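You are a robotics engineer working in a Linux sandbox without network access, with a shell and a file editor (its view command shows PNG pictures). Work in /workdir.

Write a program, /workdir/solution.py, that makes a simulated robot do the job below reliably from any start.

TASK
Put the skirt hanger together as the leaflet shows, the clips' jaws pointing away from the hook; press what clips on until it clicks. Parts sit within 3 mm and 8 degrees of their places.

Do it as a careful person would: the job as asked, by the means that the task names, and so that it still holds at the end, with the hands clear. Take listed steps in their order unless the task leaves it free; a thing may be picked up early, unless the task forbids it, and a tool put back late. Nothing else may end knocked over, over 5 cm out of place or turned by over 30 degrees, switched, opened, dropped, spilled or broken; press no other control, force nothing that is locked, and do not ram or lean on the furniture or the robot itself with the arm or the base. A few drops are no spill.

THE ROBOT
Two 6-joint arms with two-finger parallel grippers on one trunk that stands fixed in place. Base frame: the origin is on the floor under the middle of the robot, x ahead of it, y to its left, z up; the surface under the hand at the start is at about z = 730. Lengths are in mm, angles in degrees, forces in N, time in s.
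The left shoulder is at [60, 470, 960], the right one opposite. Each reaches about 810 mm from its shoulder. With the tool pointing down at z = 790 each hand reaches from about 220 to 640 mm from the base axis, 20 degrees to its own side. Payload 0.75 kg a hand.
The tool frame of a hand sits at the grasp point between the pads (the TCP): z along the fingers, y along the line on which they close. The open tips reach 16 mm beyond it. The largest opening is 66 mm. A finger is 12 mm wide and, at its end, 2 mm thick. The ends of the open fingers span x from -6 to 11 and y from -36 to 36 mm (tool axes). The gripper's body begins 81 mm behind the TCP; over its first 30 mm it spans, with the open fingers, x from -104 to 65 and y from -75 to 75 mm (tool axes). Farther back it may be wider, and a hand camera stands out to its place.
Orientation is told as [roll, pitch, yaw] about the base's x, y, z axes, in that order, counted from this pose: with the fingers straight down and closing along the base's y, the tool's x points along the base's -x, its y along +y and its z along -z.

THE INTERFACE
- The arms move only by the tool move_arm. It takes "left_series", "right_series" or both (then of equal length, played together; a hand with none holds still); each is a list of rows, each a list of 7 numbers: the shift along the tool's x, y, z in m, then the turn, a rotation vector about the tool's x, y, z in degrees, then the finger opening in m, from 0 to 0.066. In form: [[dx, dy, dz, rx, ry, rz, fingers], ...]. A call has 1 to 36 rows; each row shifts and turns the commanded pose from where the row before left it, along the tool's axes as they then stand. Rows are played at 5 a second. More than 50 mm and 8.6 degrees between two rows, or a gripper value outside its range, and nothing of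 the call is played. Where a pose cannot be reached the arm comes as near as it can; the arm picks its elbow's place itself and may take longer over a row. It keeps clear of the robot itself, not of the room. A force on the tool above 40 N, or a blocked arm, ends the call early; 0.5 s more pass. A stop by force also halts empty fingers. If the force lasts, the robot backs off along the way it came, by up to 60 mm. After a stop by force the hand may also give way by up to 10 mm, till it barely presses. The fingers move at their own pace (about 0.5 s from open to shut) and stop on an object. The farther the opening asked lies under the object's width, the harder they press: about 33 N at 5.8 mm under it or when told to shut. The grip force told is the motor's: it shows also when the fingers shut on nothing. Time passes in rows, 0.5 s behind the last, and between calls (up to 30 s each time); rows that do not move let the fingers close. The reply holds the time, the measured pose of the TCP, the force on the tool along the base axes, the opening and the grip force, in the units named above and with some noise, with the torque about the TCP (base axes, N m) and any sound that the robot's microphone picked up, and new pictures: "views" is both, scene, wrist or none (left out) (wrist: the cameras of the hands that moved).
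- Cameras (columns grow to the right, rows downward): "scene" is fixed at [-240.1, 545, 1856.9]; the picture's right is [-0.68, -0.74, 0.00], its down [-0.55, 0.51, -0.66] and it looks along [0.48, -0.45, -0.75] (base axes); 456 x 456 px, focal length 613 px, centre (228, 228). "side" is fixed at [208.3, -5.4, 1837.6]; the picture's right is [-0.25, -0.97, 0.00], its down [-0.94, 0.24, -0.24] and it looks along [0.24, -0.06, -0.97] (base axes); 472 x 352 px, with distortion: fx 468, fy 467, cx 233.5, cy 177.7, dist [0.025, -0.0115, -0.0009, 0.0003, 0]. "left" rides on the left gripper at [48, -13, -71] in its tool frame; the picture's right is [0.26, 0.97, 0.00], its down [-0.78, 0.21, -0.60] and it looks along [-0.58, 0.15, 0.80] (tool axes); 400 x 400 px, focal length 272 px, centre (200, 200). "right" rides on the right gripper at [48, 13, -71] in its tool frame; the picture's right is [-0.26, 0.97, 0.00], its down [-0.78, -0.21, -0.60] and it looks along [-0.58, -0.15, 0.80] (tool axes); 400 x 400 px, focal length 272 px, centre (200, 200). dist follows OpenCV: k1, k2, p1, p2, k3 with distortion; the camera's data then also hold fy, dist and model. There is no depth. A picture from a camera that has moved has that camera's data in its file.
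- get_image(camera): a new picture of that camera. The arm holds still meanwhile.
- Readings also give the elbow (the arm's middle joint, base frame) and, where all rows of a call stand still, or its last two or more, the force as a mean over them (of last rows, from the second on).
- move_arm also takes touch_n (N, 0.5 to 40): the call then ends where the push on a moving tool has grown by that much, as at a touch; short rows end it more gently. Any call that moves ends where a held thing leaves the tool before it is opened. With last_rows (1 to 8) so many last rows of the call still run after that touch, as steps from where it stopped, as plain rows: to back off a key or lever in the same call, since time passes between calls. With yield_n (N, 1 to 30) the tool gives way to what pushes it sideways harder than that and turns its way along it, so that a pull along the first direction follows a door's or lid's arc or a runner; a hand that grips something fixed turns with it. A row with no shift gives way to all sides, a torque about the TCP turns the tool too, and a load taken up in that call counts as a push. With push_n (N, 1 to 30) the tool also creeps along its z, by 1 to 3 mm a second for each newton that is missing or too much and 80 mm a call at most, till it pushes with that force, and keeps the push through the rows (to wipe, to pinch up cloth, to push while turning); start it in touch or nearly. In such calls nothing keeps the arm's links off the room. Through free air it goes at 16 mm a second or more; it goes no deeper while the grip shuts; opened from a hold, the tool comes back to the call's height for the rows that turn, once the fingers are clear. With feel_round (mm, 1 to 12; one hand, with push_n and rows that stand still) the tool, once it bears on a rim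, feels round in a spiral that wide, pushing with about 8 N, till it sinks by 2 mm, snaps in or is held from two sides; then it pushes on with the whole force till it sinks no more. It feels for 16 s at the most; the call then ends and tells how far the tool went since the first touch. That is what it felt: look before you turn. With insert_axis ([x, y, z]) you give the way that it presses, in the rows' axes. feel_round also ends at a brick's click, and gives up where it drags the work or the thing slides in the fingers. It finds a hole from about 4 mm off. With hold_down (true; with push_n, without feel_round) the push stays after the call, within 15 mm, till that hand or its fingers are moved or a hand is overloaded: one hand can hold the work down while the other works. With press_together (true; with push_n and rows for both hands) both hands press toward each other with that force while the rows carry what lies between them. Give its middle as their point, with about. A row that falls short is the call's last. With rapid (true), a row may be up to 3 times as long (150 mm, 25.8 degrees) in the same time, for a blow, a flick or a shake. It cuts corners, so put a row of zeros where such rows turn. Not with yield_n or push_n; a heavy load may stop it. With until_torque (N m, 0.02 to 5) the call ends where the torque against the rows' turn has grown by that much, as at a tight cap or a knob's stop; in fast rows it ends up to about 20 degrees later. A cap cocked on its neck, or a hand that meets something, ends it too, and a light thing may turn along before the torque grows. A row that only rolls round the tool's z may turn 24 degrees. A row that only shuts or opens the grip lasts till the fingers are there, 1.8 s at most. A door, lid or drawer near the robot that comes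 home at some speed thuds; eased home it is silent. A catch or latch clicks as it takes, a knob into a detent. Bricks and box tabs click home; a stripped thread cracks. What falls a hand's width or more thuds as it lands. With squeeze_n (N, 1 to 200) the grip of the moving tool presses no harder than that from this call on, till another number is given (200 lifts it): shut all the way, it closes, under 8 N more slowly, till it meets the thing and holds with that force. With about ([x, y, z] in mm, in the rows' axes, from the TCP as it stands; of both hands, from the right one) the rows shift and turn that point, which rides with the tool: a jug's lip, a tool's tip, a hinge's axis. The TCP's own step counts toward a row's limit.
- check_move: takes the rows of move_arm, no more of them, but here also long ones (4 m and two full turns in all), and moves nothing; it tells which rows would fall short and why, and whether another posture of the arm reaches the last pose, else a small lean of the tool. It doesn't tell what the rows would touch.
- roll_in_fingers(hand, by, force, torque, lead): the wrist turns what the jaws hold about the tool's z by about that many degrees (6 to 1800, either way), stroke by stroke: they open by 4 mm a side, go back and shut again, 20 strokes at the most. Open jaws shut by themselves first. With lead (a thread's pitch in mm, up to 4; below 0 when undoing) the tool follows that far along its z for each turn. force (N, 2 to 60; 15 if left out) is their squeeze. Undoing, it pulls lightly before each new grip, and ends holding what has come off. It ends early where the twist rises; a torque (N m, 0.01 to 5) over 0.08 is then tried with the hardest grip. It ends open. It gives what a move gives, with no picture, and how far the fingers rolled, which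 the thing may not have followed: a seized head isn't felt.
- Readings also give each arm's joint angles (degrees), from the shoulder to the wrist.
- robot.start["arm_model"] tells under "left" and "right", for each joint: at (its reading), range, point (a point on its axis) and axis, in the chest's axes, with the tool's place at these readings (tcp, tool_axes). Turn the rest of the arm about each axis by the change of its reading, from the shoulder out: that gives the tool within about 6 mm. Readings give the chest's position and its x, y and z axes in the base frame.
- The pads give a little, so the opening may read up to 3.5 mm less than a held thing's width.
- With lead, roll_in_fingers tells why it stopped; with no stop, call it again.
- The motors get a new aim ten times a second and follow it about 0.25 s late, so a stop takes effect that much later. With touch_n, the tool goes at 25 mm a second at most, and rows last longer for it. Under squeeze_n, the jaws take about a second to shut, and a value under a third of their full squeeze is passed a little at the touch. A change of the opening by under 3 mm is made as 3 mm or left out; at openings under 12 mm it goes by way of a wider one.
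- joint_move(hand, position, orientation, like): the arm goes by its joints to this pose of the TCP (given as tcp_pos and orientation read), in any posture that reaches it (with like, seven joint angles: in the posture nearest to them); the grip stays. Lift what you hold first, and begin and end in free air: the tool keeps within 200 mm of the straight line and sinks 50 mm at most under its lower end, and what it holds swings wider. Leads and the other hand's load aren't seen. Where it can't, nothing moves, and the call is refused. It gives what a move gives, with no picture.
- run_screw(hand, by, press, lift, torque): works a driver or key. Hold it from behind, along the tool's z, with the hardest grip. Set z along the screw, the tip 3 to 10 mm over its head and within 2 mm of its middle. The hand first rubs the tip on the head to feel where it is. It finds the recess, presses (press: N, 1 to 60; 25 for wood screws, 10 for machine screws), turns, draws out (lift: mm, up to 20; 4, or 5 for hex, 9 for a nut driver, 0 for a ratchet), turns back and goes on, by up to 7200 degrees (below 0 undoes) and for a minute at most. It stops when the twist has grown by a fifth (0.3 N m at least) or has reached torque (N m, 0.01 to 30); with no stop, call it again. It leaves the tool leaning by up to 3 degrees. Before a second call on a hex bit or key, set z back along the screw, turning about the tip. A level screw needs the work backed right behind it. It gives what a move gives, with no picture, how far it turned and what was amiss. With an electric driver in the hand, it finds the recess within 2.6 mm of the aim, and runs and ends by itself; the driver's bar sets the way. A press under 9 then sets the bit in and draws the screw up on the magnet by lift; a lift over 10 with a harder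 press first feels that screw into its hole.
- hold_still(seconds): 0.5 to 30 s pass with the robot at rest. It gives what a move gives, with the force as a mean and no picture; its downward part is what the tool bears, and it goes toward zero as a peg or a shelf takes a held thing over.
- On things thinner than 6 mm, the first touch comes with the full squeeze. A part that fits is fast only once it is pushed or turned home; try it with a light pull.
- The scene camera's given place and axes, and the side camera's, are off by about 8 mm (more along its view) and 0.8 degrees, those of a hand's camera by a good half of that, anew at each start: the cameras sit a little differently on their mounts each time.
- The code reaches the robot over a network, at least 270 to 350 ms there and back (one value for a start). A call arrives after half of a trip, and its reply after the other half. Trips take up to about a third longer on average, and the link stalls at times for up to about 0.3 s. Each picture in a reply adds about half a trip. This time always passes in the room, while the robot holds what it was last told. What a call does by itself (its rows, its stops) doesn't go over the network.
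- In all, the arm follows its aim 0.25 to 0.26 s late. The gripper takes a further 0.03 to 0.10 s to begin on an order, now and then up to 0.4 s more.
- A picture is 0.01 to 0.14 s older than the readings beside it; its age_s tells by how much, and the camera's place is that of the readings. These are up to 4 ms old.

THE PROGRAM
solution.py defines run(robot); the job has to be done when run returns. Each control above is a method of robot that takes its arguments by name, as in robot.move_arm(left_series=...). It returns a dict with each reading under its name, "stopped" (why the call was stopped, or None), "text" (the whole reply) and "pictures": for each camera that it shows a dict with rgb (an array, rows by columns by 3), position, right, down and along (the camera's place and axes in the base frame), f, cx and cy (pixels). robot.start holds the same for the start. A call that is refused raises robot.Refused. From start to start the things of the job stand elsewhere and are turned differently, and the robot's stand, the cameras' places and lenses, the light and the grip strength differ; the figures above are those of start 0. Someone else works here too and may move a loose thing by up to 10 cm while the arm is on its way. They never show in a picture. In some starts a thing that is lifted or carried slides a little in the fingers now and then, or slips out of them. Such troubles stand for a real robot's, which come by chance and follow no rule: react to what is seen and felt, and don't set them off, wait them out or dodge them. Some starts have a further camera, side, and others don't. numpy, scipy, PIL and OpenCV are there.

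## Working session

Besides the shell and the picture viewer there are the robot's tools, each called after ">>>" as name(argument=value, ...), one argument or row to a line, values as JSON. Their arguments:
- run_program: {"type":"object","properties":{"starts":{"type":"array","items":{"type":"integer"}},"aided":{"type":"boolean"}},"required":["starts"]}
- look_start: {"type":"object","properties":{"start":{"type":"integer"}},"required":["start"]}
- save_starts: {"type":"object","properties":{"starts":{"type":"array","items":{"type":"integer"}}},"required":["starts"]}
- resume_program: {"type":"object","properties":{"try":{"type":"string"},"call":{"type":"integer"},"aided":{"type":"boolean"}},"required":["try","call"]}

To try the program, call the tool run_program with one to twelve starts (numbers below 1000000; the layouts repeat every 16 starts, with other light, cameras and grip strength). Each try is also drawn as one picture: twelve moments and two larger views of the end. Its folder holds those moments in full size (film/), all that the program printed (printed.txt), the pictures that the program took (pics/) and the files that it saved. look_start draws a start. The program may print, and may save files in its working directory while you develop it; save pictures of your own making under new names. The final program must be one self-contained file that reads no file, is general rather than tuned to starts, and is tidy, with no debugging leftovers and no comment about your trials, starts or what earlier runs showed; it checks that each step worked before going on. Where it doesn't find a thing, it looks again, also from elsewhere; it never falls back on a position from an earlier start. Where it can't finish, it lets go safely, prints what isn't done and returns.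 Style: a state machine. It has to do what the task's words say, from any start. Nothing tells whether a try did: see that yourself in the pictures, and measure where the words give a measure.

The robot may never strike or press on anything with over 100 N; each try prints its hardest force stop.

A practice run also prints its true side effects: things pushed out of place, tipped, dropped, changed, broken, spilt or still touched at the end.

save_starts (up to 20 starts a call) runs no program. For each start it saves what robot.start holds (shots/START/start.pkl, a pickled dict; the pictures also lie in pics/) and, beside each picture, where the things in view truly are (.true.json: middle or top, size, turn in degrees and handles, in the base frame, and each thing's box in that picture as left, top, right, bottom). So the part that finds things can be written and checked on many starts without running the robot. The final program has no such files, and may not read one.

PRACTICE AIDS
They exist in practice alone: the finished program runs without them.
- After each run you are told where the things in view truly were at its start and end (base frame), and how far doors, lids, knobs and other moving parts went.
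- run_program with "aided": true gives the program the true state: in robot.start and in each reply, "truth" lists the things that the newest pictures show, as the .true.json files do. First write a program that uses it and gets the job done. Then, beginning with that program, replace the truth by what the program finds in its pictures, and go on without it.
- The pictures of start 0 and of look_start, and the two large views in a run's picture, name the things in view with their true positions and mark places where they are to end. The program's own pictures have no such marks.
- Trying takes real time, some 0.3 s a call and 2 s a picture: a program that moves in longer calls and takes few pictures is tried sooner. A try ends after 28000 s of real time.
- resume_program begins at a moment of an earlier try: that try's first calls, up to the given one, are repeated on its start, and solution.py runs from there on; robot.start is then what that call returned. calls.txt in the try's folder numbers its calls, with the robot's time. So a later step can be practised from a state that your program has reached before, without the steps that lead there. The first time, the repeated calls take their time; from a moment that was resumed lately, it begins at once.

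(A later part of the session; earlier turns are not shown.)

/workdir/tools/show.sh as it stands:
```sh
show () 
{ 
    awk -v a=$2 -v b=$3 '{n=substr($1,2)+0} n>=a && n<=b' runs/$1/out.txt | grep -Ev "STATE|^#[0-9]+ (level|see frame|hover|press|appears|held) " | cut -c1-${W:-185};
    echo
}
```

>>> run_program(
  starts=[112,113,116,121,122,123,124,125,126,127],
)

```text
start 112: the program ran to its end; ended at 780 s after 348 calls; force stops 0; side effects: none; picture: runs/033_start112/film.png
truly, at the start (base frame, mm): hanger frame middle [410.0, -50.0, 741.0], turned -90.0 degrees; clip bar middle [450.0, 180.0, 748.0], turned 0.0 degrees; clip bar middle [450.0, 223.0, 748.0], turned 0.0 degrees; clip bar middle [450.0, 266.0, 748.0], turned 0.0 degrees; side strip middle [450.0, 310.0, 747.0], turned -90.0 degrees; side strip middle [450.0, 356.0, 747.0], turned -90.0 degrees; skirt clip middle [335.0, -321.0, 745.0], turned -86.0 degrees; skirt clip middle [335.0, -394.0, 745.0], turned -95.0 degrees; skirt clip middle [335.0, -470.0, 745.0], turned -88.0 degrees; skirt clip middle [413.0, -321.0, 745.0], turned -86.0 degrees; skirt clip middle [413.0, -394.0, 745.0], turned -95.0 degrees; skirt clip middle [413.0, -470.0, 745.0], turned -88.0 degrees; hanger hook middle [534.0, -340.0, 746.0], turned -90.0 degrees; head plate middle [472.0, -455.0, 739.0], turned -90.0 degrees; size marker middle [523.0, -455.0, 743.0], turned -90.0 degrees; corner cap middle [575.0, -425.0, 742.0], turned 0.0 degrees
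truly, at the end (base frame, mm): hanger frame middle [390.0, -96.0, 741.0], turned -91.0 degrees; clip bar middle [445.0, -203.0, 742.0], turned -90.0 degrees; clip bar middle [450.0, 223.0, 748.0], turned 0.0 degrees; clip bar middle [450.0, 266.0, 748.0], turned 0.0 degrees; side strip middle [450.0, 310.0, 747.0], turned -90.0 degrees; side strip middle [450.0, 356.0, 747.0], turned -90.0 degrees; skirt clip middle [335.0, -321.0, 745.0], turned -86.0 degrees; skirt clip middle [335.0, -394.0, 745.0], turned -95.0 degrees; skirt clip middle [335.0, -470.0, 745.0], turned -88.0 degrees; skirt clip middle [412.0, -321.0, 745.0], turned -87.0 degrees; skirt clip middle [413.0, -394.0, 745.0], turned -95.0 degrees; skirt clip middle [413.0, -470.0, 745.0], turned -88.0 degrees; hanger hook middle [534.0, -340.0, 746.0], turned -90.0 degrees; head plate middle [472.0, -455.0, 739.0], turned -90.0 degrees; size marker middle [523.0, -455.0, 743.0], turned -90.0 degrees; corner cap middle [575.0, -425.0, 742.0], turned 0.0 degrees
Not done: bar, bar, bar, strip, strip, clip, clip, clip, clip, clip, clip, hook, plate, marker, cap, cap

start 113: the program ran to its end; ended at 1594 s after 723 calls; force stops 1, the hardest at 40 N; side effects: none; picture: runs/033_start113/film.png
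truly, at the start (base frame, mm): hanger frame middle [434.0, -60.0, 741.0], turned -20.0 degrees; clip bar middle [450.0, 180.0, 748.0], turned 0.0 degrees; clip bar middle [450.0, 223.0, 748.0], turned 0.0 degrees; clip bar middle [450.0, 266.0, 748.0], turned 0.0 degrees; side strip middle [450.0, 310.0, 747.0], turned -90.0 degrees; side strip middle [450.0, 356.0, 747.0], turned -90.0 degrees; skirt clip middle [334.0, -331.0, 745.0], turned -82.0 degrees; skirt clip middle [339.0, -404.0, 745.0], turned -91.0 degrees; skirt clip middle [344.0, -480.0, 745.0], turned -84.0 degrees; skirt clip middle [412.0, -325.0, 745.0], turned -82.0 degrees; skirt clip middle [405.0, -414.0, 745.0], turned -96.0 degrees; skirt clip middle [422.0, -475.0, 745.0], turned -84.0 degrees; hanger hook middle [534.0, -336.0, 746.0], turned -86.0 degrees; head plate middle [480.0, -455.0, 739.0], turned -86.0 degrees; size marker middle [531.0, -452.0, 743.0], turned -86.0 degrees; corner cap middle [580.0, -419.0, 742.0], turned 4.0 degrees
truly, at the end (base frame, mm): hanger frame middle [394.0, -92.0, 741.0], turned -91.0 degrees; clip bar middle [429.0, -92.0, 743.0], turned -91.0 degrees; clip bar middle [369.0, -91.0, 743.0], turned -91.0 degrees; clip bar middle [309.0, -91.0, 743.0], turned 89.0 degrees; side strip middle [367.0, -226.0, 749.0], turned -91.0 degrees; side strip middle [371.0, 44.0, 749.0], turned -91.0 degrees; skirt clip middle [418.0, -167.0, 743.0], turned -91.0 degrees; skirt clip middle [360.0, -16.0, 743.0], turned -91.0 degrees; skirt clip middle [298.0, -166.0, 743.0], turned -91.0 degrees; skirt clip middle [420.0, -17.0, 743.0], turned -90.0 degrees; skirt clip middle [358.0, -166.0, 743.0], turned -91.0 degrees; skirt clip middle [300.0, -15.0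, 743.0], turned -91.0 degrees; hanger hook middle [524.0, -93.0, 742.0], turned -90.0 degrees; head plate middle [479.0, -93.0, 751.0], turned 89.0 degrees; size marker middle [507.0, -93.0, 744.0], turned -91.0 degrees; corner cap middle [481.0, 42.0, 745.0], turned 34.0 degrees
The hanger is assembled.

start 116: the program ran to its end; ended at 1419 s after 590 calls; force stops 0; side effects: none; picture: runs/033_start116/film.png
truly, at the start (base frame, mm): hanger frame middle [500.0, -30.0, 741.0], turned 92.0 degrees; clip bar middle [433.0, 180.0, 748.0], turned -2.0 degrees; clip bar middle [434.0, 223.0, 748.0], turned -2.0 degrees; clip bar middle [436.0, 266.0, 748.0], turned -2.0 degrees; side strip middle [437.0, 310.0, 747.0], turned -92.0 degrees; side strip middle [438.0, 356.0, 747.0], turned -92.0 degrees; skirt clip middle [334.0, -349.0, 745.0], turned -81.0 degrees; skirt clip middle [341.0, -422.0, 745.0], turned -90.0 degrees; skirt clip middle [348.0, -498.0, 745.0], turned -83.0 degrees; skirt clip middle [412.0, -342.0, 745.0], turned -81.0 degrees; skirt clip middle [415.0, -440.0, 745.0], turned -54.0 degrees; skirt clip middle [426.0, -491.0, 745.0], turned -83.0 degrees; hanger hook middle [535.0, -350.0, 746.0], turned -85.0 degrees; head plate middle [483.0, -471.0, 739.0], turned -85.0 degrees; size marker middle [534.0, -466.0, 743.0], turned -85.0 degrees; corner cap middle [568.0, -429.0, 742.0], turned 26.0 degrees
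truly, at the end (base frame, mm): hanger frame middle [379.0, -102.0, 741.0], turned -92.0 degrees; clip bar middle [414.0, -104.0, 743.0], turned -92.0 degrees; clip bar middle [354.0, -101.0, 743.0], turned -92.0 degrees; clip bar middle [294.0, -99.0, 743.0], turned 88.0 degrees; side strip middle [349.0, -236.0, 749.0], turned -92.0 degrees; side strip middle [360.0, 34.0, 749.0], turned -92.0 degrees; skirt clip middle [401.0, -178.0, 743.0], turned -93.0 degrees; skirt clip middle [348.0, -26.0, 743.0], turned -93.0 degrees; skirt clip middle [281.0, -173.0, 743.0], turned -93.0 degrees; skirt clip middle [408.0, -28.0, 743.0], turned -92.0 degrees; skirt clip middle [341.0, -175.0, 743.0], turned -93.0 degrees; skirt clip middle [288.0, -23.0, 743.0], turned -92.0 degrees; hanger hook middle [509.0, -107.0, 742.0], turned -92.0 degrees; head plate middle [464.0, -106.0, 751.0], turned 87.0 degrees; size marker middle [492.0, -107.0, 744.0], turned -93.0 degrees; corner cap middle [470.0, 29.0, 745.0], turned 53.0 degrees
The hanger is assembled.

start 121: the program ran to its end; ended at 1456 s after 608 calls; force stops 0; side effects: none; picture: runs/033_start121/film.png
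truly, at the start (base frame, mm): hanger frame middle [408.0, -63.0, 741.0], turned -98.0 degrees; clip bar middle [450.0, 180.0, 748.0], turned 0.0 degrees; clip bar middle [450.0, 223.0, 748.0], turned 0.0 degrees; clip bar middle [450.0, 266.0, 748.0], turned 0.0 degrees; side strip middle [450.0, 310.0, 747.0], turned -90.0 degrees; side strip middle [450.0, 356.0, 747.0], turned -90.0 degrees; skirt clip middle [335.0, -321.0, 745.0], turned -86.0 degrees; skirt clip middle [335.0, -394.0, 745.0], turned -95.0 degrees; skirt clip middle [335.0, -470.0, 745.0], turned -88.0 degrees; skirt clip middle [413.0, -321.0, 745.0], turned -86.0 degrees; skirt clip middle [413.0, -394.0, 745.0], turned -95.0 degrees; skirt clip middle [413.0, -470.0, 745.0], turned -88.0 degrees; hanger hook middle [534.0, -340.0, 746.0], turned -90.0 degrees; head plate middle [472.0, -455.0, 739.0], turned -90.0 degrees; size marker middle [523.0, -455.0, 743.0], turned -90.0 degrees; corner cap middle [595.0, -415.0, 742.0], turned 112.0 degrees
truly, at the end (base frame, mm): hanger frame middle [382.0, -75.0, 741.0], turned -88.0 degrees; clip bar middle [418.0, -74.0, 743.0], turned -88.0 degrees; clip bar middle [358.0, -76.0, 743.0], turned -88.0 degrees; clip bar middle [298.0, -78.0, 743.0], turned -88.0 degrees; side strip middle [362.0, -211.0, 749.0], turned -88.0 degrees; side strip middle [353.0, 59.0, 749.0], turned -88.0 degrees; skirt clip middle [405.0, 1.0, 743.0], turned -87.0 degrees; skirt clip middle [345.0, -1.0, 743.0], turned -88.0 degrees; skirt clip middle [285.0, -3.0, 743.0], turned -88.0 degrees; skirt clip middle [410.0, -149.0, 743.0], turned -88.0 degrees; skirt clip middle [350.0, -151.0, 743.0], turned -89.0 degrees; skirt clip middle [291.0, -153.0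, 743.0], turned -87.0 degrees; hanger hook middle [512.0, -71.0, 742.0], turned -89.0 degrees; head plate middle [468.0, -72.0, 751.0], turned 91.0 degrees; size marker middle [496.0, -72.0, 744.0], turned 92.0 degrees; corner cap middle [463.0, 63.0, 745.0], turned 144.0 degrees
The hanger is assembled.

start 122: the program ran to its end; ended at 3155 s after 1041 calls; force stops 1, the hardest at 40 N; side effects: none; picture: runs/033_start122/film.png
truly, at the start (base frame, mm): hanger frame middle [390.0, -46.0, 741.0], turned -40.0 degrees; clip bar middle [400.0, 180.0, 748.0], turned 0.0 degrees; clip bar middle [400.0, 223.0, 748.0], turned 0.0 degrees; clip bar middle [400.0, 266.0, 748.0], turned 0.0 degrees; side strip middle [400.0, 310.0, 747.0], turned -90.0 degrees; side strip middle [400.0, 356.0, 747.0], turned -90.0 degrees; skirt clip middle [284.0, -324.0, 745.0], turned -86.0 degrees; skirt clip middle [283.0, -397.0, 745.0], turned -95.0 degrees; skirt clip middle [283.0, -474.0, 745.0], turned -88.0 degrees; skirt clip middle [362.0, -325.0, 745.0], turned -86.0 degrees; skirt clip middle [361.0, -398.0, 745.0], turned -95.0 degrees; skirt clip middle [361.0, -474.0, 745.0], turned -88.0 degrees; hanger hook middle [483.0, -345.0, 746.0], turned -90.0 degrees; head plate middle [420.0, -459.0, 739.0], turned -90.0 degrees; size marker middle [471.0, -460.0, 743.0], turned -90.0 degrees; corner cap middle [523.0, -430.0, 742.0], turned 0.0 degrees
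truly, at the end (base frame, mm): hanger frame middle [289.0, 127.0, 741.0], turned -105.0 degrees; clip bar middle [324.0, 117.0, 743.0], turned -105.0 degrees; clip bar middle [266.0, 133.0, 743.0], turned -105.0 degrees; clip bar middle [208.0, 149.0, 743.0], turned -105.0 degrees; side strip middle [230.0, 3.0, 749.0], turned 75.0 degrees; side strip middle [302.0, 263.0, 749.0], turned -106.0 degrees; skirt clip middle [334.0, 192.0, 743.0], turned -105.0 degrees; skirt clip middle [276.0, 208.0, 743.0], turned -106.0 degrees; skirt clip middle [218.0, 224.0, 743.0], turned -104.0 degrees; skirt clip middle [178.0, 80.0, 743.0], turned -106.0 degrees; skirt clip middle [294.0, 48.0, 743.0], turned -106.0 degrees; skirt clip middle [236.0, 64.0, 743.0], turned -106.0 degrees; hanger hook middle [415.0, 93.0, 742.0], turned -105.0 degrees; head plate middle [372.0, 104.0, 751.0], turned -106.0 degrees; size marker middle [399.0, 97.0, 744.0], turned 74.0 degrees; corner cap middle [408.0, 234.0, 745.0], turned 75.0 degrees
Not done: cap

start 123: the program ran to its end; ended at 2064 s after 855 calls; force stops 0; side effects: hanger frame on the floor; hanger bar on the floor; hanger bar on the floor; hanger bar on the floor; hanger clip on the floor; hanger clip on the floor; picture: runs/033_start123/film.png
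truly, at the start (base frame, mm): hanger frame middle [437.0, -6.0, 741.0], turned -174.0 degrees; clip bar middle [450.0, 180.0, 748.0], turned 0.0 degrees; clip bar middle [450.0, 223.0, 748.0], turned 0.0 degrees; clip bar middle [450.0, 266.0, 748.0], turned 0.0 degrees; side strip middle [450.0, 310.0, 747.0], turned -90.0 degrees; side strip middle [450.0, 356.0, 747.0], turned -90.0 degrees; skirt clip middle [335.0, -321.0, 745.0], turned -86.0 degrees; skirt clip middle [335.0, -394.0, 745.0], turned -95.0 degrees; skirt clip middle [335.0, -470.0, 745.0], turned -88.0 degrees; skirt clip middle [413.0, -321.0, 745.0], turned -86.0 degrees; skirt clip middle [430.0, -377.0, 745.0], turned 118.0 degrees; skirt clip middle [413.0, -470.0, 745.0], turned -88.0 degrees; hanger hook middle [534.0, -340.0, 746.0], turned -90.0 degrees; head plate middle [472.0, -455.0, 739.0], turned -90.0 degrees; size marker middle [523.0, -455.0, 743.0], turned -90.0 degrees; corner cap middle [575.0, -425.0, 742.0], turned 0.0 degrees
truly, at the end (base frame, mm): hanger frame middle [356.0, 305.0, 11.0], turned -40.0 degrees; clip bar middle [378.0, 332.0, 13.0], turned -40.0 degrees; clip bar middle [340.0, 286.0, 13.0], turned -40.0 degrees; clip bar middle [301.0, 240.0, 13.0], turned -40.0 degrees; side strip middle [443.0, 199.0, 19.0], turned -40.0 degrees; side strip middle [237.0, 373.0, 19.0], turned -40.0 degrees; skirt clip middle [315.0, 373.0, 13.0], turned -40.0 degrees; skirt clip middle [390.0, 230.0, 13.0], turned -40.0 degrees; skirt clip middle [237.0, 281.0, 13.0], turned -40.0 degrees; skirt clip middle [429.0, 275.0, 13.0], turned -40.0 degrees; skirt clip middle [276.0, 327.0, 13.0], turned -40.0 degrees; skirt clip middle [352.0, 184.0, 13.0], turned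 -40.0 degrees; hanger hook middle [440.0, 403.0, 12.0], turned -42.0 degrees; head plate middle [411.0, 370.0, 21.0], turned -40.0 degrees; size marker middle [429.0, 391.0, 14.0], turned 139.0 degrees; corner cap middle [308.0, 457.0, 15.0], turned 110.0 degrees
Not done: cap

start 124: the program ran to its end; ended at 1475 s after 675 calls; force stops 0; side effects: none; picture: runs/033_start124/film.png
truly, at the start (base frame, mm): hanger frame middle [435.0, -35.0, 741.0], turned -147.0 degrees; clip bar middle [450.0, 180.0, 748.0], turned 0.0 degrees; clip bar middle [450.0, 223.0, 748.0], turned 0.0 degrees; clip bar middle [450.0, 266.0, 748.0], turned 0.0 degrees; side strip middle [450.0, 310.0, 747.0], turned -90.0 degrees; side strip middle [450.0, 356.0, 747.0], turned -90.0 degrees; skirt clip middle [335.0, -321.0, 745.0], turned -86.0 degrees; skirt clip middle [335.0, -394.0, 745.0], turned -95.0 degrees; skirt clip middle [335.0, -470.0, 745.0], turned -88.0 degrees; skirt clip middle [414.0, -301.0, 745.0], turned -109.0 degrees; skirt clip middle [438.0, -383.0, 745.0], turned 66.0 degrees; skirt clip middle [413.0, -470.0, 745.0], turned -88.0 degrees; hanger hook middle [534.0, -340.0, 746.0], turned -90.0 degrees; head plate middle [472.0, -455.0, 739.0], turned -90.0 degrees; size marker middle [523.0, -455.0, 743.0], turned -90.0 degrees; corner cap middle [550.0, -412.0, 742.0], turned 99.0 degrees
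truly, at the end (base frame, mm): hanger frame middle [390.0, -101.0, 741.0], turned -91.0 degrees; clip bar middle [425.0, -101.0, 743.0], turned -91.0 degrees; clip bar middle [365.0, -100.0, 743.0], turned -91.0 degrees; clip bar middle [305.0, -100.0, 743.0], turned 89.0 degrees; side strip middle [363.0, -235.0, 749.0], turned -91.0 degrees; side strip middle [368.0, 34.0, 749.0], turned -91.0 degrees; skirt clip middle [414.0, -176.0, 743.0], turned -91.0 degrees; skirt clip middle [354.0, -175.0, 743.0], turned -91.0 degrees; skirt clip middle [297.0, -24.0, 743.0], turned -91.0 degrees; skirt clip middle [417.0, -26.0, 743.0], turned -91.0 degrees; skirt clip middle [357.0, -25.0, 743.0], turned -91.0 degrees; skirt clip middle [294.0, -174.0, 743.0], turned -92.0 degrees; hanger hook middle [520.0, -102.0, 742.0], turned -90.0 degrees; head plate middle [475.0, -102.0, 751.0], turned -91.0 degrees; size marker middle [503.0, -102.0, 744.0], turned 89.0 degrees; corner cap middle [478.0, 33.0, 745.0], turned -173.0 degrees
The hanger is assembled.

start 125: the program ran to its end; ended at 879 s after 375 calls; force stops 0; side effects: none; picture: runs/033_start125/film.png
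truly, at the start (base frame, mm): hanger frame middle [457.0, -85.0, 741.0], turned -13.0 degrees; clip bar middle [450.0, 180.0, 748.0], turned 0.0 degrees; clip bar middle [450.0, 223.0, 748.0], turned 0.0 degrees; clip bar middle [450.0, 266.0, 748.0], turned 0.0 degrees; side strip middle [450.0, 310.0, 747.0], turned -90.0 degrees; side strip middle [450.0, 356.0, 747.0], turned -90.0 degrees; skirt clip middle [340.0, -318.0, 745.0], turned -89.0 degrees; skirt clip middle [337.0, -391.0, 745.0], turned -98.0 degrees; skirt clip middle [333.0, -467.0, 745.0], turned -91.0 degrees; skirt clip middle [405.0, -336.0, 745.0], turned -144.0 degrees; skirt clip middle [415.0, -395.0, 745.0], turned -98.0 degrees; skirt clip middle [411.0, -471.0, 745.0], turned -91.0 degrees; hanger hook middle [539.0, -346.0, 746.0], turned -93.0 degrees; head plate middle [471.0, -458.0, 739.0], turned -93.0 degrees; size marker middle [522.0, -461.0, 743.0], turned -93.0 degrees; corner cap middle [590.0, -427.0, 742.0], turned -13.0 degrees
truly, at the end (base frame, mm): hanger frame middle [388.0, -85.0, 741.0], turned -89.0 degrees; clip bar middle [424.0, -84.0, 743.0], turned -89.0 degrees; clip bar middle [382.0, -192.0, 745.0], turned 91.0 degrees; clip bar middle [450.0, 266.0, 748.0], turned 0.0 degrees; side strip middle [450.0, 310.0, 747.0], turned -90.0 degrees; side strip middle [450.0, 356.0, 747.0], turned -90.0 degrees; skirt clip middle [340.0, -318.0, 745.0], turned -89.0 degrees; skirt clip middle [337.0, -391.0, 745.0], turned -98.0 degrees; skirt clip middle [333.0, -467.0, 745.0], turned -91.0 degrees; skirt clip middle [405.0, -337.0, 745.0], turned -144.0 degrees; skirt clip middle [415.0, -395.0, 745.0], turned -98.0 degrees; skirt clip middle [411.0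, -471.0, 745.0], turned -91.0 degrees; hanger hook middle [539.0, -346.0, 746.0], turned -93.0 degrees; head plate middle [471.0, -458.0, 739.0], turned -93.0 degrees; size marker middle [522.0, -461.0, 743.0], turned -93.0 degrees; corner cap middle [590.0, -427.0, 742.0], turned -13.0 degrees
Not done: bar, bar, strip, strip, clip, clip, clip, clip, clip, clip, hook, plate, marker, cap, cap

start 126: the program ran to its end; ended at 1283 s after 596 calls; force stops 0; side effects: none; picture: runs/033_start126/film.png
truly, at the start (base frame, mm): hanger frame middle [412.0, -111.0, 741.0], turned -98.0 degrees; clip bar middle [450.0, 130.0, 748.0], turned 0.0 degrees; clip bar middle [450.0, 173.0, 748.0], turned 0.0 degrees; clip bar middle [450.0, 216.0, 748.0], turned 0.0 degrees; side strip middle [450.0, 260.0, 747.0], turned -90.0 degrees; side strip middle [450.0, 306.0, 747.0], turned -90.0 degrees; skirt clip middle [335.0, -371.0, 745.0], turned -86.0 degrees; skirt clip middle [335.0, -444.0, 745.0], turned -95.0 degrees; skirt clip middle [335.0, -520.0, 745.0], turned -88.0 degrees; skirt clip middle [413.0, -371.0, 745.0], turned -86.0 degrees; skirt clip middle [413.0, -444.0, 745.0], turned -95.0 degrees; skirt clip middle [413.0, -520.0, 745.0], turned -88.0 degrees; hanger hook middle [534.0, -390.0, 746.0], turned -90.0 degrees; head plate middle [472.0, -505.0, 739.0], turned -90.0 degrees; size marker middle [523.0, -505.0, 743.0], turned -90.0 degrees; corner cap middle [579.0, -511.0, 742.0], turned -86.0 degrees
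truly, at the end (base frame, mm): hanger frame middle [371.0, -118.0, 741.0], turned -91.0 degrees; clip bar middle [407.0, -119.0, 743.0], turned -91.0 degrees; clip bar middle [347.0, -118.0, 743.0], turned -91.0 degrees; clip bar middle [286.0, -118.0, 743.0], turned -91.0 degrees; side strip middle [345.0, -253.0, 749.0], turned -91.0 degrees; side strip middle [348.0, 17.0, 749.0], turned -91.0 degrees; skirt clip middle [397.0, -44.0, 743.0], turned -90.0 degrees; skirt clip middle [335.0, -193.0, 743.0], turned -91.0 degrees; skirt clip middle [277.0, -42.0, 743.0], turned -91.0 degrees; skirt clip middle [395.0, -194.0, 743.0], turned -91.0 degrees; skirt clip middle [337.0, -43.0, 743.0], turned -90.0 degrees; skirt clip middle [275.0, -192.0, 743.0], turned -91.0 degrees; hanger hook middle [501.0, -120.0, 742.0], turned -91.0 degrees; head plate middle [456.0, -120.0, 751.0], turned 89.0 degrees; size marker middle [484.0, -120.0, 744.0], turned -91.0 degrees; corner cap middle [458.0, 15.0, 745.0], turned -26.0 degrees
The hanger is assembled.

start 127: the program ran to its end; ended at 1614 s after 754 calls; force stops 0; side effects: none; picture: runs/033_start127/film.png
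truly, at the start (base frame, mm): hanger frame middle [411.0, -73.0, 741.0], turned -91.0 degrees; clip bar middle [450.0, 180.0, 748.0], turned 0.0 degrees; clip bar middle [450.0, 223.0, 748.0], turned 0.0 degrees; clip bar middle [450.0, 266.0, 748.0], turned 0.0 degrees; side strip middle [450.0, 310.0, 747.0], turned -90.0 degrees; side strip middle [450.0, 356.0, 747.0], turned -90.0 degrees; skirt clip middle [335.0, -321.0, 745.0], turned -86.0 degrees; skirt clip middle [335.0, -394.0, 745.0], turned -95.0 degrees; skirt clip middle [335.0, -470.0, 745.0], turned -88.0 degrees; skirt clip middle [413.0, -321.0, 745.0], turned -86.0 degrees; skirt clip middle [413.0, -394.0, 745.0], turned -95.0 degrees; skirt clip middle [413.0, -470.0, 745.0], turned -88.0 degrees; hanger hook middle [534.0, -340.0, 746.0], turned -90.0 degrees; head plate middle [472.0, -455.0, 739.0], turned -90.0 degrees; size marker middle [523.0, -455.0, 743.0], turned -90.0 degrees; corner cap middle [575.0, -425.0, 742.0], turned 0.0 degrees
truly, at the end (base frame, mm): hanger frame middle [382.0, -94.0, 741.0], turned -88.0 degrees; clip bar middle [417.0, -93.0, 743.0], turned -88.0 degrees; clip bar middle [357.0, -95.0, 743.0], turned -88.0 degrees; clip bar middle [297.0, -96.0, 743.0], turned -89.0 degrees; side strip middle [361.0, -230.0, 749.0], turned -89.0 degrees; side strip middle [354.0, 40.0, 749.0], turned -88.0 degrees; skirt clip middle [405.0, -19.0, 743.0], turned -88.0 degrees; skirt clip middle [345.0, -20.0, 743.0], turned -88.0 degrees; skirt clip middle [285.0, -22.0, 743.0], turned -88.0 degrees; skirt clip middle [409.0, -169.0, 743.0], turned -88.0 degrees; skirt clip middle [350.0, -170.0, 743.0], turned -89.0 degrees; skirt clip middle [290.0, -172.0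, 743.0], turned -89.0 degrees; hanger hook middle [512.0, -91.0, 742.0], turned -89.0 degrees; head plate middle [467.0, -92.0, 751.0], turned -89.0 degrees; size marker middle [495.0, -91.0, 744.0], turned 92.0 degrees; corner cap middle [464.0, 43.0, 745.0], turned 32.0 degrees
The hanger is assembled.
```

```bash
cd /workdir && python3 tools/sum.py 033 | cut -c1-620; . tools/show.sh; n=$(grep "MARK 15" runs/033_start123/out.txt | cut -d' ' -f1 | tr -d '#'); echo $n; W=170 show 033_start123 $n $((n+90)) | head -50
```

```text
033_start112 re:66 || aside aside STOP@345 #348 END 0 t= 779.8 cpu 21
033_start113 re:64 1:71[t4] 2:53[t1] 3:42[t1] 4:44 5:33[t2] 6:77[t1 s RESCU@351] 7:22 8:28 9:18 10:16 11:16 12:17 13:53[s t3] 14:114[t1 ph*3 STOP@623 SETBA@624 s RESCU@631] 15:36[t2] 16:18 ||  #723 END 16 t= 1594.0 cpu 58
033_start116 re:85[SETBA@53 ff] 1:67[t3] 2:56[t2] 3:64[t3] 4:35 5:22 6:24 7:17 8:19 9:22 10:20 11:18 12:26[t1] 13:21 14:22 15:49[t4] 16:22 ||  #590 END 16 t= 1419.0 cpu 53
033_start121 re:73 1:129[STOP@82 SETBA@83 DROPP@84 s STOP@104 SETBA@105 DROPP@106 s t7] 2:53[t2] 3:31[t1] 4:48[t2] 5:23 6:27[t1] 7:23 8:23 9:18 10:19 11:19 12:23 13:25 14:20 15:25 16:28[t1] ||  #608 END 16 t= 1455.9 cpu 47
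033_start122 re:63 1:62[STOP@70 SETBA@71 DROPP@72 s t1] 2:54[t2] 3:94[t7] 4:50[t2] 5:20 6:34[t1] 7:22 8:24 9:24 10:26 11:42[s*2] 12:25[t1] 13:20 14:23 15:47[t4] || ff STOP@654 SETBA@655 ff STOP@673 SETBA@674 ff*2 SETBA@727 ff SETBA@741 ff SETBA@761 ff SETBA@787 ff SETBA@816 ff SETBA@841 ff SETBA@866 ff SETBA@893 ff SETBA@919 ff*2 SETBA@966 ff SETBA@980 ff SETBA@994 ff SETBA@1008 ff SETBA@1022 ff SETBA@1036 #1041 END 15 t= 3154.5 cpu 187
033_start123 re:92[ff] 1:50[t2] 2:71[t3] 3:61[t4] 4:41 5:19 6:19 7:40[RESCU@354] 8:36[RESCU@396] 9:41[RESCU@432] 10:33[t2] 11:44[RESCU@505] 12:25[t1] 13:42[t1 ph] 14:20 15:21 || ff thud@672 ff*2 SETBA@716 s RESCU@721 CAUGH@731 ff SETBA@743 s RESCU@748 SETBA@759 s*2 RESCU@773 CAUGH@781 ff SETBA@794 s RESCU@799 CAUGH@809 ff SETBA@822 s RESCU@827 CAUGH@840 ff SETBA@852 s #855 END 15 t= 2064.1 cpu 75
033_start124 re:64 1:63[t3] 2:159[aside t4] 3:79[t4] 4:36 5:20 6:19 7:17 8:18 9:17 10:23 11:19 12:31[t2] 13:24 14:32[t2] 15:35[t1] 16:18 ||  #675 END 16 t= 1475.2 cpu 44
033_start125 re:60 1:48 || aside aside STOP@372 #375 END 1 t= 878.9 cpu 23
033_start126 re:61 1:61[t3] 2:54[t3] 3:99[t8] 4:36 5:25 6:21 7:19 8:29 9:20 10:22 11:22 12:22 13:28[t1] 14:25 15:22 16:29[t1] ||  #596 END 16 t= 1282.8 cpu 43
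033_start127 re:58 1:98[t7] 2:72[t4] 3:53[t2] 4:37 5:23 6:25 7:18 8:19 9:16 10:20 11:21 12:22 13:22 14:202[t2 ph s RESCU@556 SETBA@566 s*2 RESCU@579 ph*3 s RESCU@656] 15:23 16:24 ||  #754 END 16 t= 1613.7 cpu 49
655
#655 CHECK cap 1.0 [ 0.25  0.06 -1.22 -0.07 -0.01 -0.  ] 
#655 MARK 15 t= 1474.3 cpu 46
#655 move right 0.05 (552.0 -500.0 735.0 y0.0 t0.0) (3.8 0.0 19.7 y0.0 t180.0) True
#656 inspect 1.0 54.95 (551.6 -505.0 736.5 y0.0 t0.1) 
#661 at [-1.39 -0.38  0.36  0.04 -0.14 -0.08] [-7.7  0.1  3.1] 36.7
#662 grip 24.9 [-7.4  0.   2.1]
#668 search 0.63 [226.  56.] -58.97
#669 sight left 1238.0 0.66 [-1.68  1.51  2.08  0.17  0.12  0.81]
#670 sight left 917.23 0.69 [-0.18 -0.7  -0.34  0.35  0.44 -0.09]
#672      t=1534.4 move_arm   {'heard': 'thud, thud, thud, thud'}
#678 probe [ 1.79 -0.31  4.82 -0.07 -0.03 -0.03] [ -5.6 -10.4   1.6]
#679 down [ 2.44  0.12  1.96 -0.18 -0.33  0.04] [2.4 1.8 1.6]
#684 IN cap 0
#691 search 0.17 [440. 112.] 74.23
#694 search 0.15 [462. 276.] 32.99
#697 search 0.19 [ 318. -442.] 169.07
#700 search 0.17 [538.  40.] 74.23
#703 search 0.17 [438. 112.] 74.23
#706 search 0.15 [690. -82.] -89.9
#710 search 0.15 [690. -94.] -89.9
#713 search 0.16 [ 554. -328.] 105.15
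#716 search 0.21 [ 270. -310.] 90.72
#716 SETBACK find_frame:1520 locate:1014 search_frame:927 travel:854
#720 found [(0.76, '(362.0 -12.0 738.0 y0.0 t0.0)'), (0.4, '(158.0 88.0 738.0 y0.0 t0.0)'), (0.37, '(158.0 164.0 738.0 y0.0 t0.0)')]
#720 move right 60.36 (362.0 -12.0 738.0 y90.0 t0.0) (3.8 0.0 19.7 y0.0 t180.0) True
#721 inspect 1.0 38.31 (363.6 -12.9 734.1 y90.0 t0.0) 
#721 RESCUE ('left', 71, '(364.9 -16.6 757.0 y71.6 t180.0)', np.float64(21.73349856143823), '(85.0 148.0 0.0 y135.0 t0.0)', '(82.3 145.3 22.0 y-135.0 t180.0)')
#728 at [-0.75  0.69 -0.83  0.05 -0.12  0.01] [-0.3  0.2  2.5] 28.73
#729 grip 20.6 [-0.1  1.5  4.1]
#731 CAUGHT
#737 search 0.15 [690. -96.] -89.9
#740 search 0.16 [ 554. -322.] 105.15
#743 search 0.22 [ 270. -310.] 90.72
#743 SETBACK find_frame:1520 locate:1014 search_frame:927 travel:854
```

```bash
cd /workdir && awk '{n=substr($1,2)+0} n>=660 && n<=686' runs/033_start123/out.txt | cut -c1-150; echo; . tools/show.sh; n=$(grep "MARK 15" runs/033_start122/out.txt | cut -d' ' -f1 | tr -d '#'); awk -v a=$n '{n=substr($1,2)+0} n>=a && n<=a+45' runs/033_start122/out.txt | cut -c1-150 | head -44; python3 tools/see.py 033_start123 655 688 0.7 5
```

```text
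#661 at [-1.39 -0.38  0.36  0.04 -0.14 -0.08] [-7.7  0.1  3.1] 36.7
#662 grip 24.9 [-7.4  0.   2.1]
#662 appears [-1.18  1.93 -1.27 -0.03 -0.09  0.05] 0.94
#662 STATE lift cap
#663 STATE carry cap
#664 held 0.89 44.9 [ 0.66  0.06 -0.36 -0.02 -0.09  0.01] 24.9
#664 see frame right 164.43 0.0 [-0.   -0.    0.11  0.03 -0.    0.  ]
#664 see frame right 164.43 0.0 [-0.   -0.    0.11  0.03 -0.    0.  ]
#664 STATE find_frame cap
#668 search 0.63 [226.  56.] -58.97
#669 sight left 1238.0 0.66 [-1.68  1.51  2.08  0.17  0.12  0.81]
#670 sight left 917.23 0.69 [-0.18 -0.7  -0.34  0.35  0.44 -0.09]
#670 STATE bring_frame cap
#670 STATE carry cap
#672      t=1534.4 move_arm   {'heard': 'thud, thud, thud, thud'}
#672 held 0.87 48.23 [ 3.55 -0.11 -1.13 -0.13 -1.06  0.04] 23.8
#672 see frame right 130.54 0.0 [ 0.  0.  0.  0. -0.  0.]
#672 see frame right 199.93 0.0 [ 9.4  16.39  0.01 -0.    0.   -0.35]
#672 see frame right 116.9 0.0 [ 0. -0.  0.  0.  0.  0.]
#672 STATE insert cap
#677 hover [-0.57 -0.55  9.92  0.03 -0.13 -0.14] 
#678 probe [ 1.79 -0.31  4.82 -0.07 -0.03 -0.03] [ -5.6 -10.4   1.6]
#679 down [ 2.44  0.12  1.96 -0.18 -0.33  0.04] [2.4 1.8 1.6]
#679 STATE press cap
#680 press [-2.07  1.19 -5.27  0.11  0.37 -0.08] [ 1.2 -1.3  6.9]
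#681 press [-2.16  1.07 -5.26  0.12  0.47 -0.08] [ 1.8  1.4 12.6]
#682 press [-2.18  0.89 -6.08  0.21  0.27 -0.1 ] [-0.7 -1.7 18.1]
#683 press [-2.73  0.93 -7.55  0.41  0.37 -0.3 ] [ 1.8 -1.3 22.4]
#684 IN cap 0

#630 see frame right 75.0 0.77 [-2.56  1.28  0.01  0.02 -0.   -0.03]
#630 CHECK cap 1.0 [ 0.06  0.04 -0.88 -0.03  0.1  -0.  ] 
#630 MARK 15 t= 1429.9 cpu 48
#630 STATE choose cap
#630 STATE inspect cap
#630 move right 0.17 (534.0 -504.0 735.0 y0.0 t0.0) (3.8 0.0 19.7 y0.0 t180.0) True
#631 inspect 0.98 57.34 (538.1 -506.1 733.0 y-0.0 t0.3) 
#631 level (538.3 -506.4 730.0 y0.0 t0.0) 730.03
#631 STATE pick cap
#636 at [ 0.1  -0.23 -0.59  0.03 -0.05 -0.05] [-7.1  1.4  3.2] 36.7
#637 grip 24.0 [-5.7  0.9  3.8]
#637 appears [-0.04  1.92 -3.82  0.03  0.62  0.01] 0.86
#637 STATE lift cap
#638 STATE carry cap
#639 held 0.88 48.35 [ 0.08  0.07  0.16  0.   -0.28 -0.  ] 24.0
#639 see frame right 160.79 0.0 [-0.   -0.   -0.03 -0.01  0.01 -0.  ]
#639 see frame right 160.79 0.0 [-0.   -0.   -0.03 -0.01  0.01 -0.  ]
#639 STATE find_frame cap
#643 search 0.69 [284. 112.] -106.39
#644 sight left 1093.11 0.83 [-1.6   2.43  2.35 -0.76 -0.1   0.76]
#645 sight left 716.9 0.83 [ 1.71  0.36 -0.32 -0.01  0.68  0.02]
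#645 STATE bring_frame cap
#645 STATE carry cap
#647 held 0.71 38.95 [-0.03 -0.79 -9.52  0.06  1.79 -0.12] 20.5
#647 see frame right 177.94 0.3 [-2.95 -2.01  0.19  0.    0.04 -0.05]
#647 see frame right 177.95 0.29 [-2.88 -2.08  0.12  0.    0.02  0.02]
#647 see frame right 169.59 0.25 [ 0.2  -2.17  0.04 -0.    0.01  0.13]
#647 STATE insert cap
#654      t=1506.9 move_arm STOP stopped in row 4 (right hand): the force on the tool passed its limit at 40 N (the readings are from after the stop);
#655 SETBACK insert:1743 go:808 play:789
#655 STATE recover cap
#658 STATE bring_frame cap
#658 STATE carry cap
#659 held 1.0 36.43 [-1.95 -2.08  2.93 -0.12  0.41  0.03] 20.5
#659 see frame right 275.62 0.01 [ 0.78 -0.1  -0.    0.   -0.    0.04]
#659 see frame right 260.56 0.01 [ 3.99 -4.51 -0.01  0.   -0.    0.8 ]
#659 STATE find_frame cap
#663 search 0.6 [282. 124.] -106.39
#664 sight left 1152.55 0.65 [ 4.3   2.13  0.86 -0.1  -0.25  0.91]
#665 sight left 1223.69 0.77 [-0.34  0.93 -0.4   0.23  0.06  0.36]
#665 STATE bring_frame cap
#665 STATE carry cap
#667 held 1.0 36.29 [-2.18 -2.05  3.34 -0.12  0.35  0.03] 20.2
#667 see frame right 125.52 0.03 [-0.51  6.    0.01 -0.    0.   -0.19]
11 views
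```

View /workdir/v/m.png

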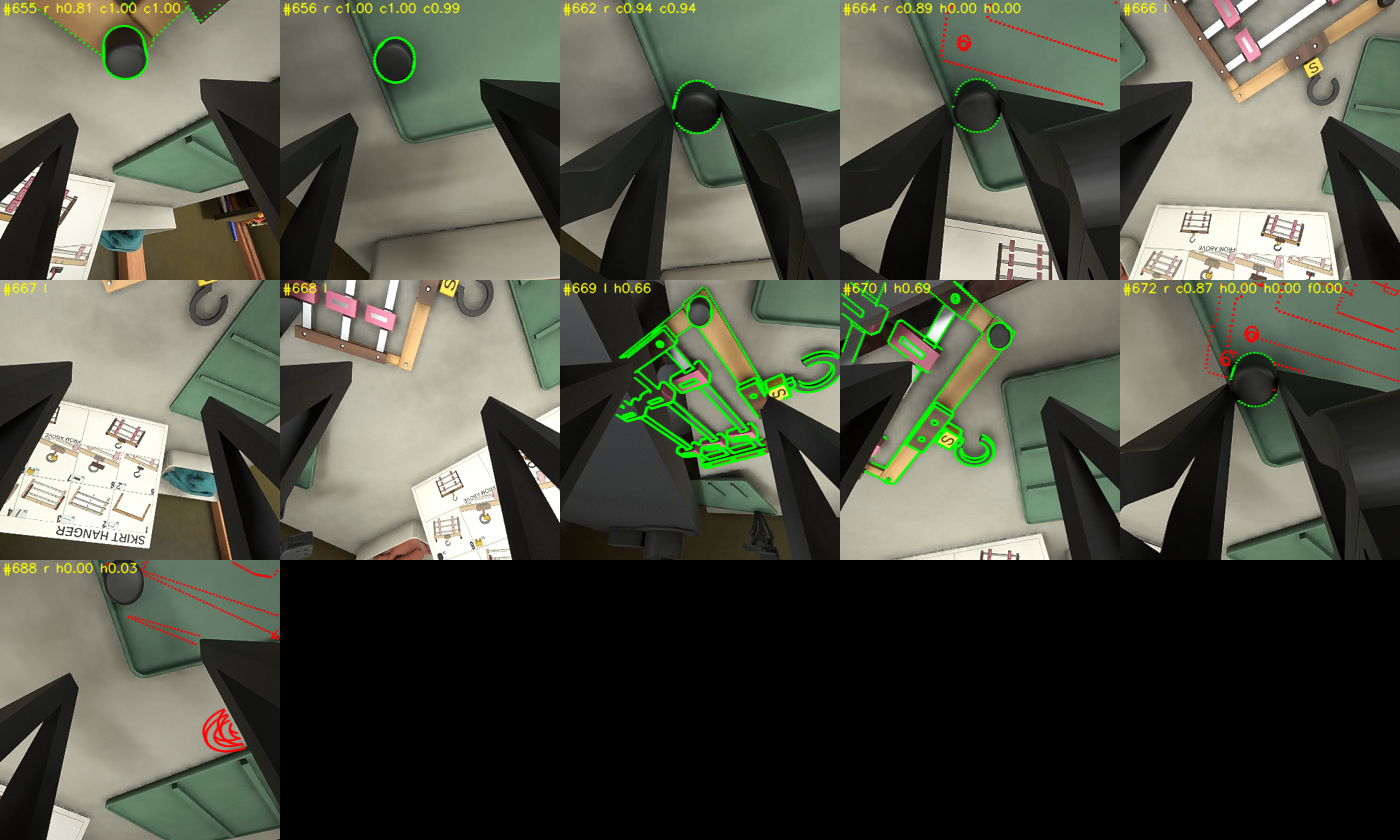

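```bash
cd /workdir && awk '{n=substr($1,2)+0} n>=66 && n<=135' runs/033_start112/out.txt | grep -v STATE | cut -c1-130 | head -64; python3 tools/see.py 033_start112 76 140 0.8 4
```

```text
#66 error [-0.15  0.28 -0.91  3.81  1.97 -1.57 -0.84 -3.13 -0.04 -0.33 -0.07 -0.03 -0.92]
#66 MARK ready t= 232.1 cpu 13
#67 move left 18.17 (438.0 186.0 743.0 y180.0 t0.0) (0.7 -0.0 14.6 y180.0 t164.0) False
#68 inspect 0.89 232.0 (437.1 186.5 745.8 y-179.7 t0.4) 
#68 level (438.4 186.9 743.2 y-179.7 t0.1) 743.0
#77 at [-1.92  0.82 -1.   -0.43 -0.21  0.  ] [-4.1  3.3  2.1] 26.8
#78 grip 10.8 [-2.6  2.8  1.6]
#78 appears [ 0.85  0.07 -1.3   0.05 -0.57  0.36] 0.94
#80 held 0.98 94.81 [-0.03 -0.02 -0.    0.09 -0.37  0.1 ] 10.8
#80 see frame left 323.55 0.77 [-0.39 -0.77 -1.03  0.13 -0.19  0.07]
#83 laid [ 0.11  0.64 -0.04  0.06 -0.07  0.21]
#87 move right 1.48 (322.3 -86.0 737.5 y-89.5 t0.0) (-3.8 0.0 14.2 y0.0 t180.0) True
#88 inspect 0.92 296.41 (323.7 -86.5 736.9 y-89.2 t0.2) 
#88 level (323.7 -86.8 737.4 y-89.2 t0.0) 737.48
#92 at [-0.38  0.37 -0.02  0.01  0.06 -0.22] [-0.1 -0.9  2.8] 26.8
#93 grip 10.8 [1.1 2.6 6.1]
#93 appears [ 0.87 -0.08  0.85 -0.03 -0.78 -0.17] 0.93
#96 held 0.96 101.09 [ 0.03 -0.11  0.   -0.03 -1.56 -0.  ] 10.8
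#96 see frame right 316.27 0.88 [0.28 0.81 0.2  0.18 0.06 0.02]
#96 see frame right 316.28 0.88 [-0.   -0.   -0.03  0.01 -0.   -0.  ]
#101 hover [-0.49  0.4  18.6  -0.11  0.    0.06] 
#102 probe [-0.18  0.77 12.33  0.11  0.27 -0.21] [-1.6 -1.7  9. ]
#105 held 0.98 105.67 [ 0.29 -0.17  0.06 -0.05 -2.26 -0.03] 10.8
#105 see frame right 313.36 0.9 [ 0.36  0.29 -0.06 -0.04 -0.07  0.19]
#105 see frame right 314.38 0.9 [-0.01  0.   -0.02  0.03  0.02 -0.  ]
#112 hover [-2.    1.7  18.49  0.39  0.44  0.1 ] 
#113 probe [-1.06  1.12 13.19  0.31  0.32  0.07] [ 2.1  2.9 11.6]
#115 held 0.98 107.12 [ 0.29 -0.13  0.06 -0.09 -3.13 -0.08] 10.8
#115 see frame right 285.54 0.91 [ 0.19 -0.2   0.16 -0.02 -0.05 -0.01]
#115 see frame right 285.42 0.91 [-0.04  0.05 -0.13  0.04  0.05 -0.  ]
#118 hover [-0.88  0.07 16.52  0.03  0.08 -0.12] 
#119 probe [-0.15  0.09  8.18  0.06  0.17 -0.09] [-0.3  0.6  1.9]
#121 held 0.97 108.95 [ 0.13 -0.12  0.12 -0.11 -3.62 -0.07] 10.8
#121 see frame right 276.69 0.9 [ 2.44 -0.81  0.15 -0.03 -0.04 -0.26]
#121 see frame right 276.53 0.9 [-0.05  0.06 -0.17  0.04  0.04 -0.01]
#126 hover [ 0.44 -0.18 17.36 -0.09  0.04 -0.26] 
#127 probe [ 0.46  0.35  9.11  0.04  0.21 -0.42] [-2.2 -1.7  2.7]
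#129 held 0.98 117.46 [-0.07 -0.22  0.69 -0.13 -5.44 -0.05] 10.8
#129 see frame right 290.54 0.92 [ 0.35  0.14 -0.05 -0.08 -0.12 -0.02]
#129 see frame right 290.45 0.92 [-0.04  0.01 -0.05  0.05  0.07 -0.  ]
10 views
```

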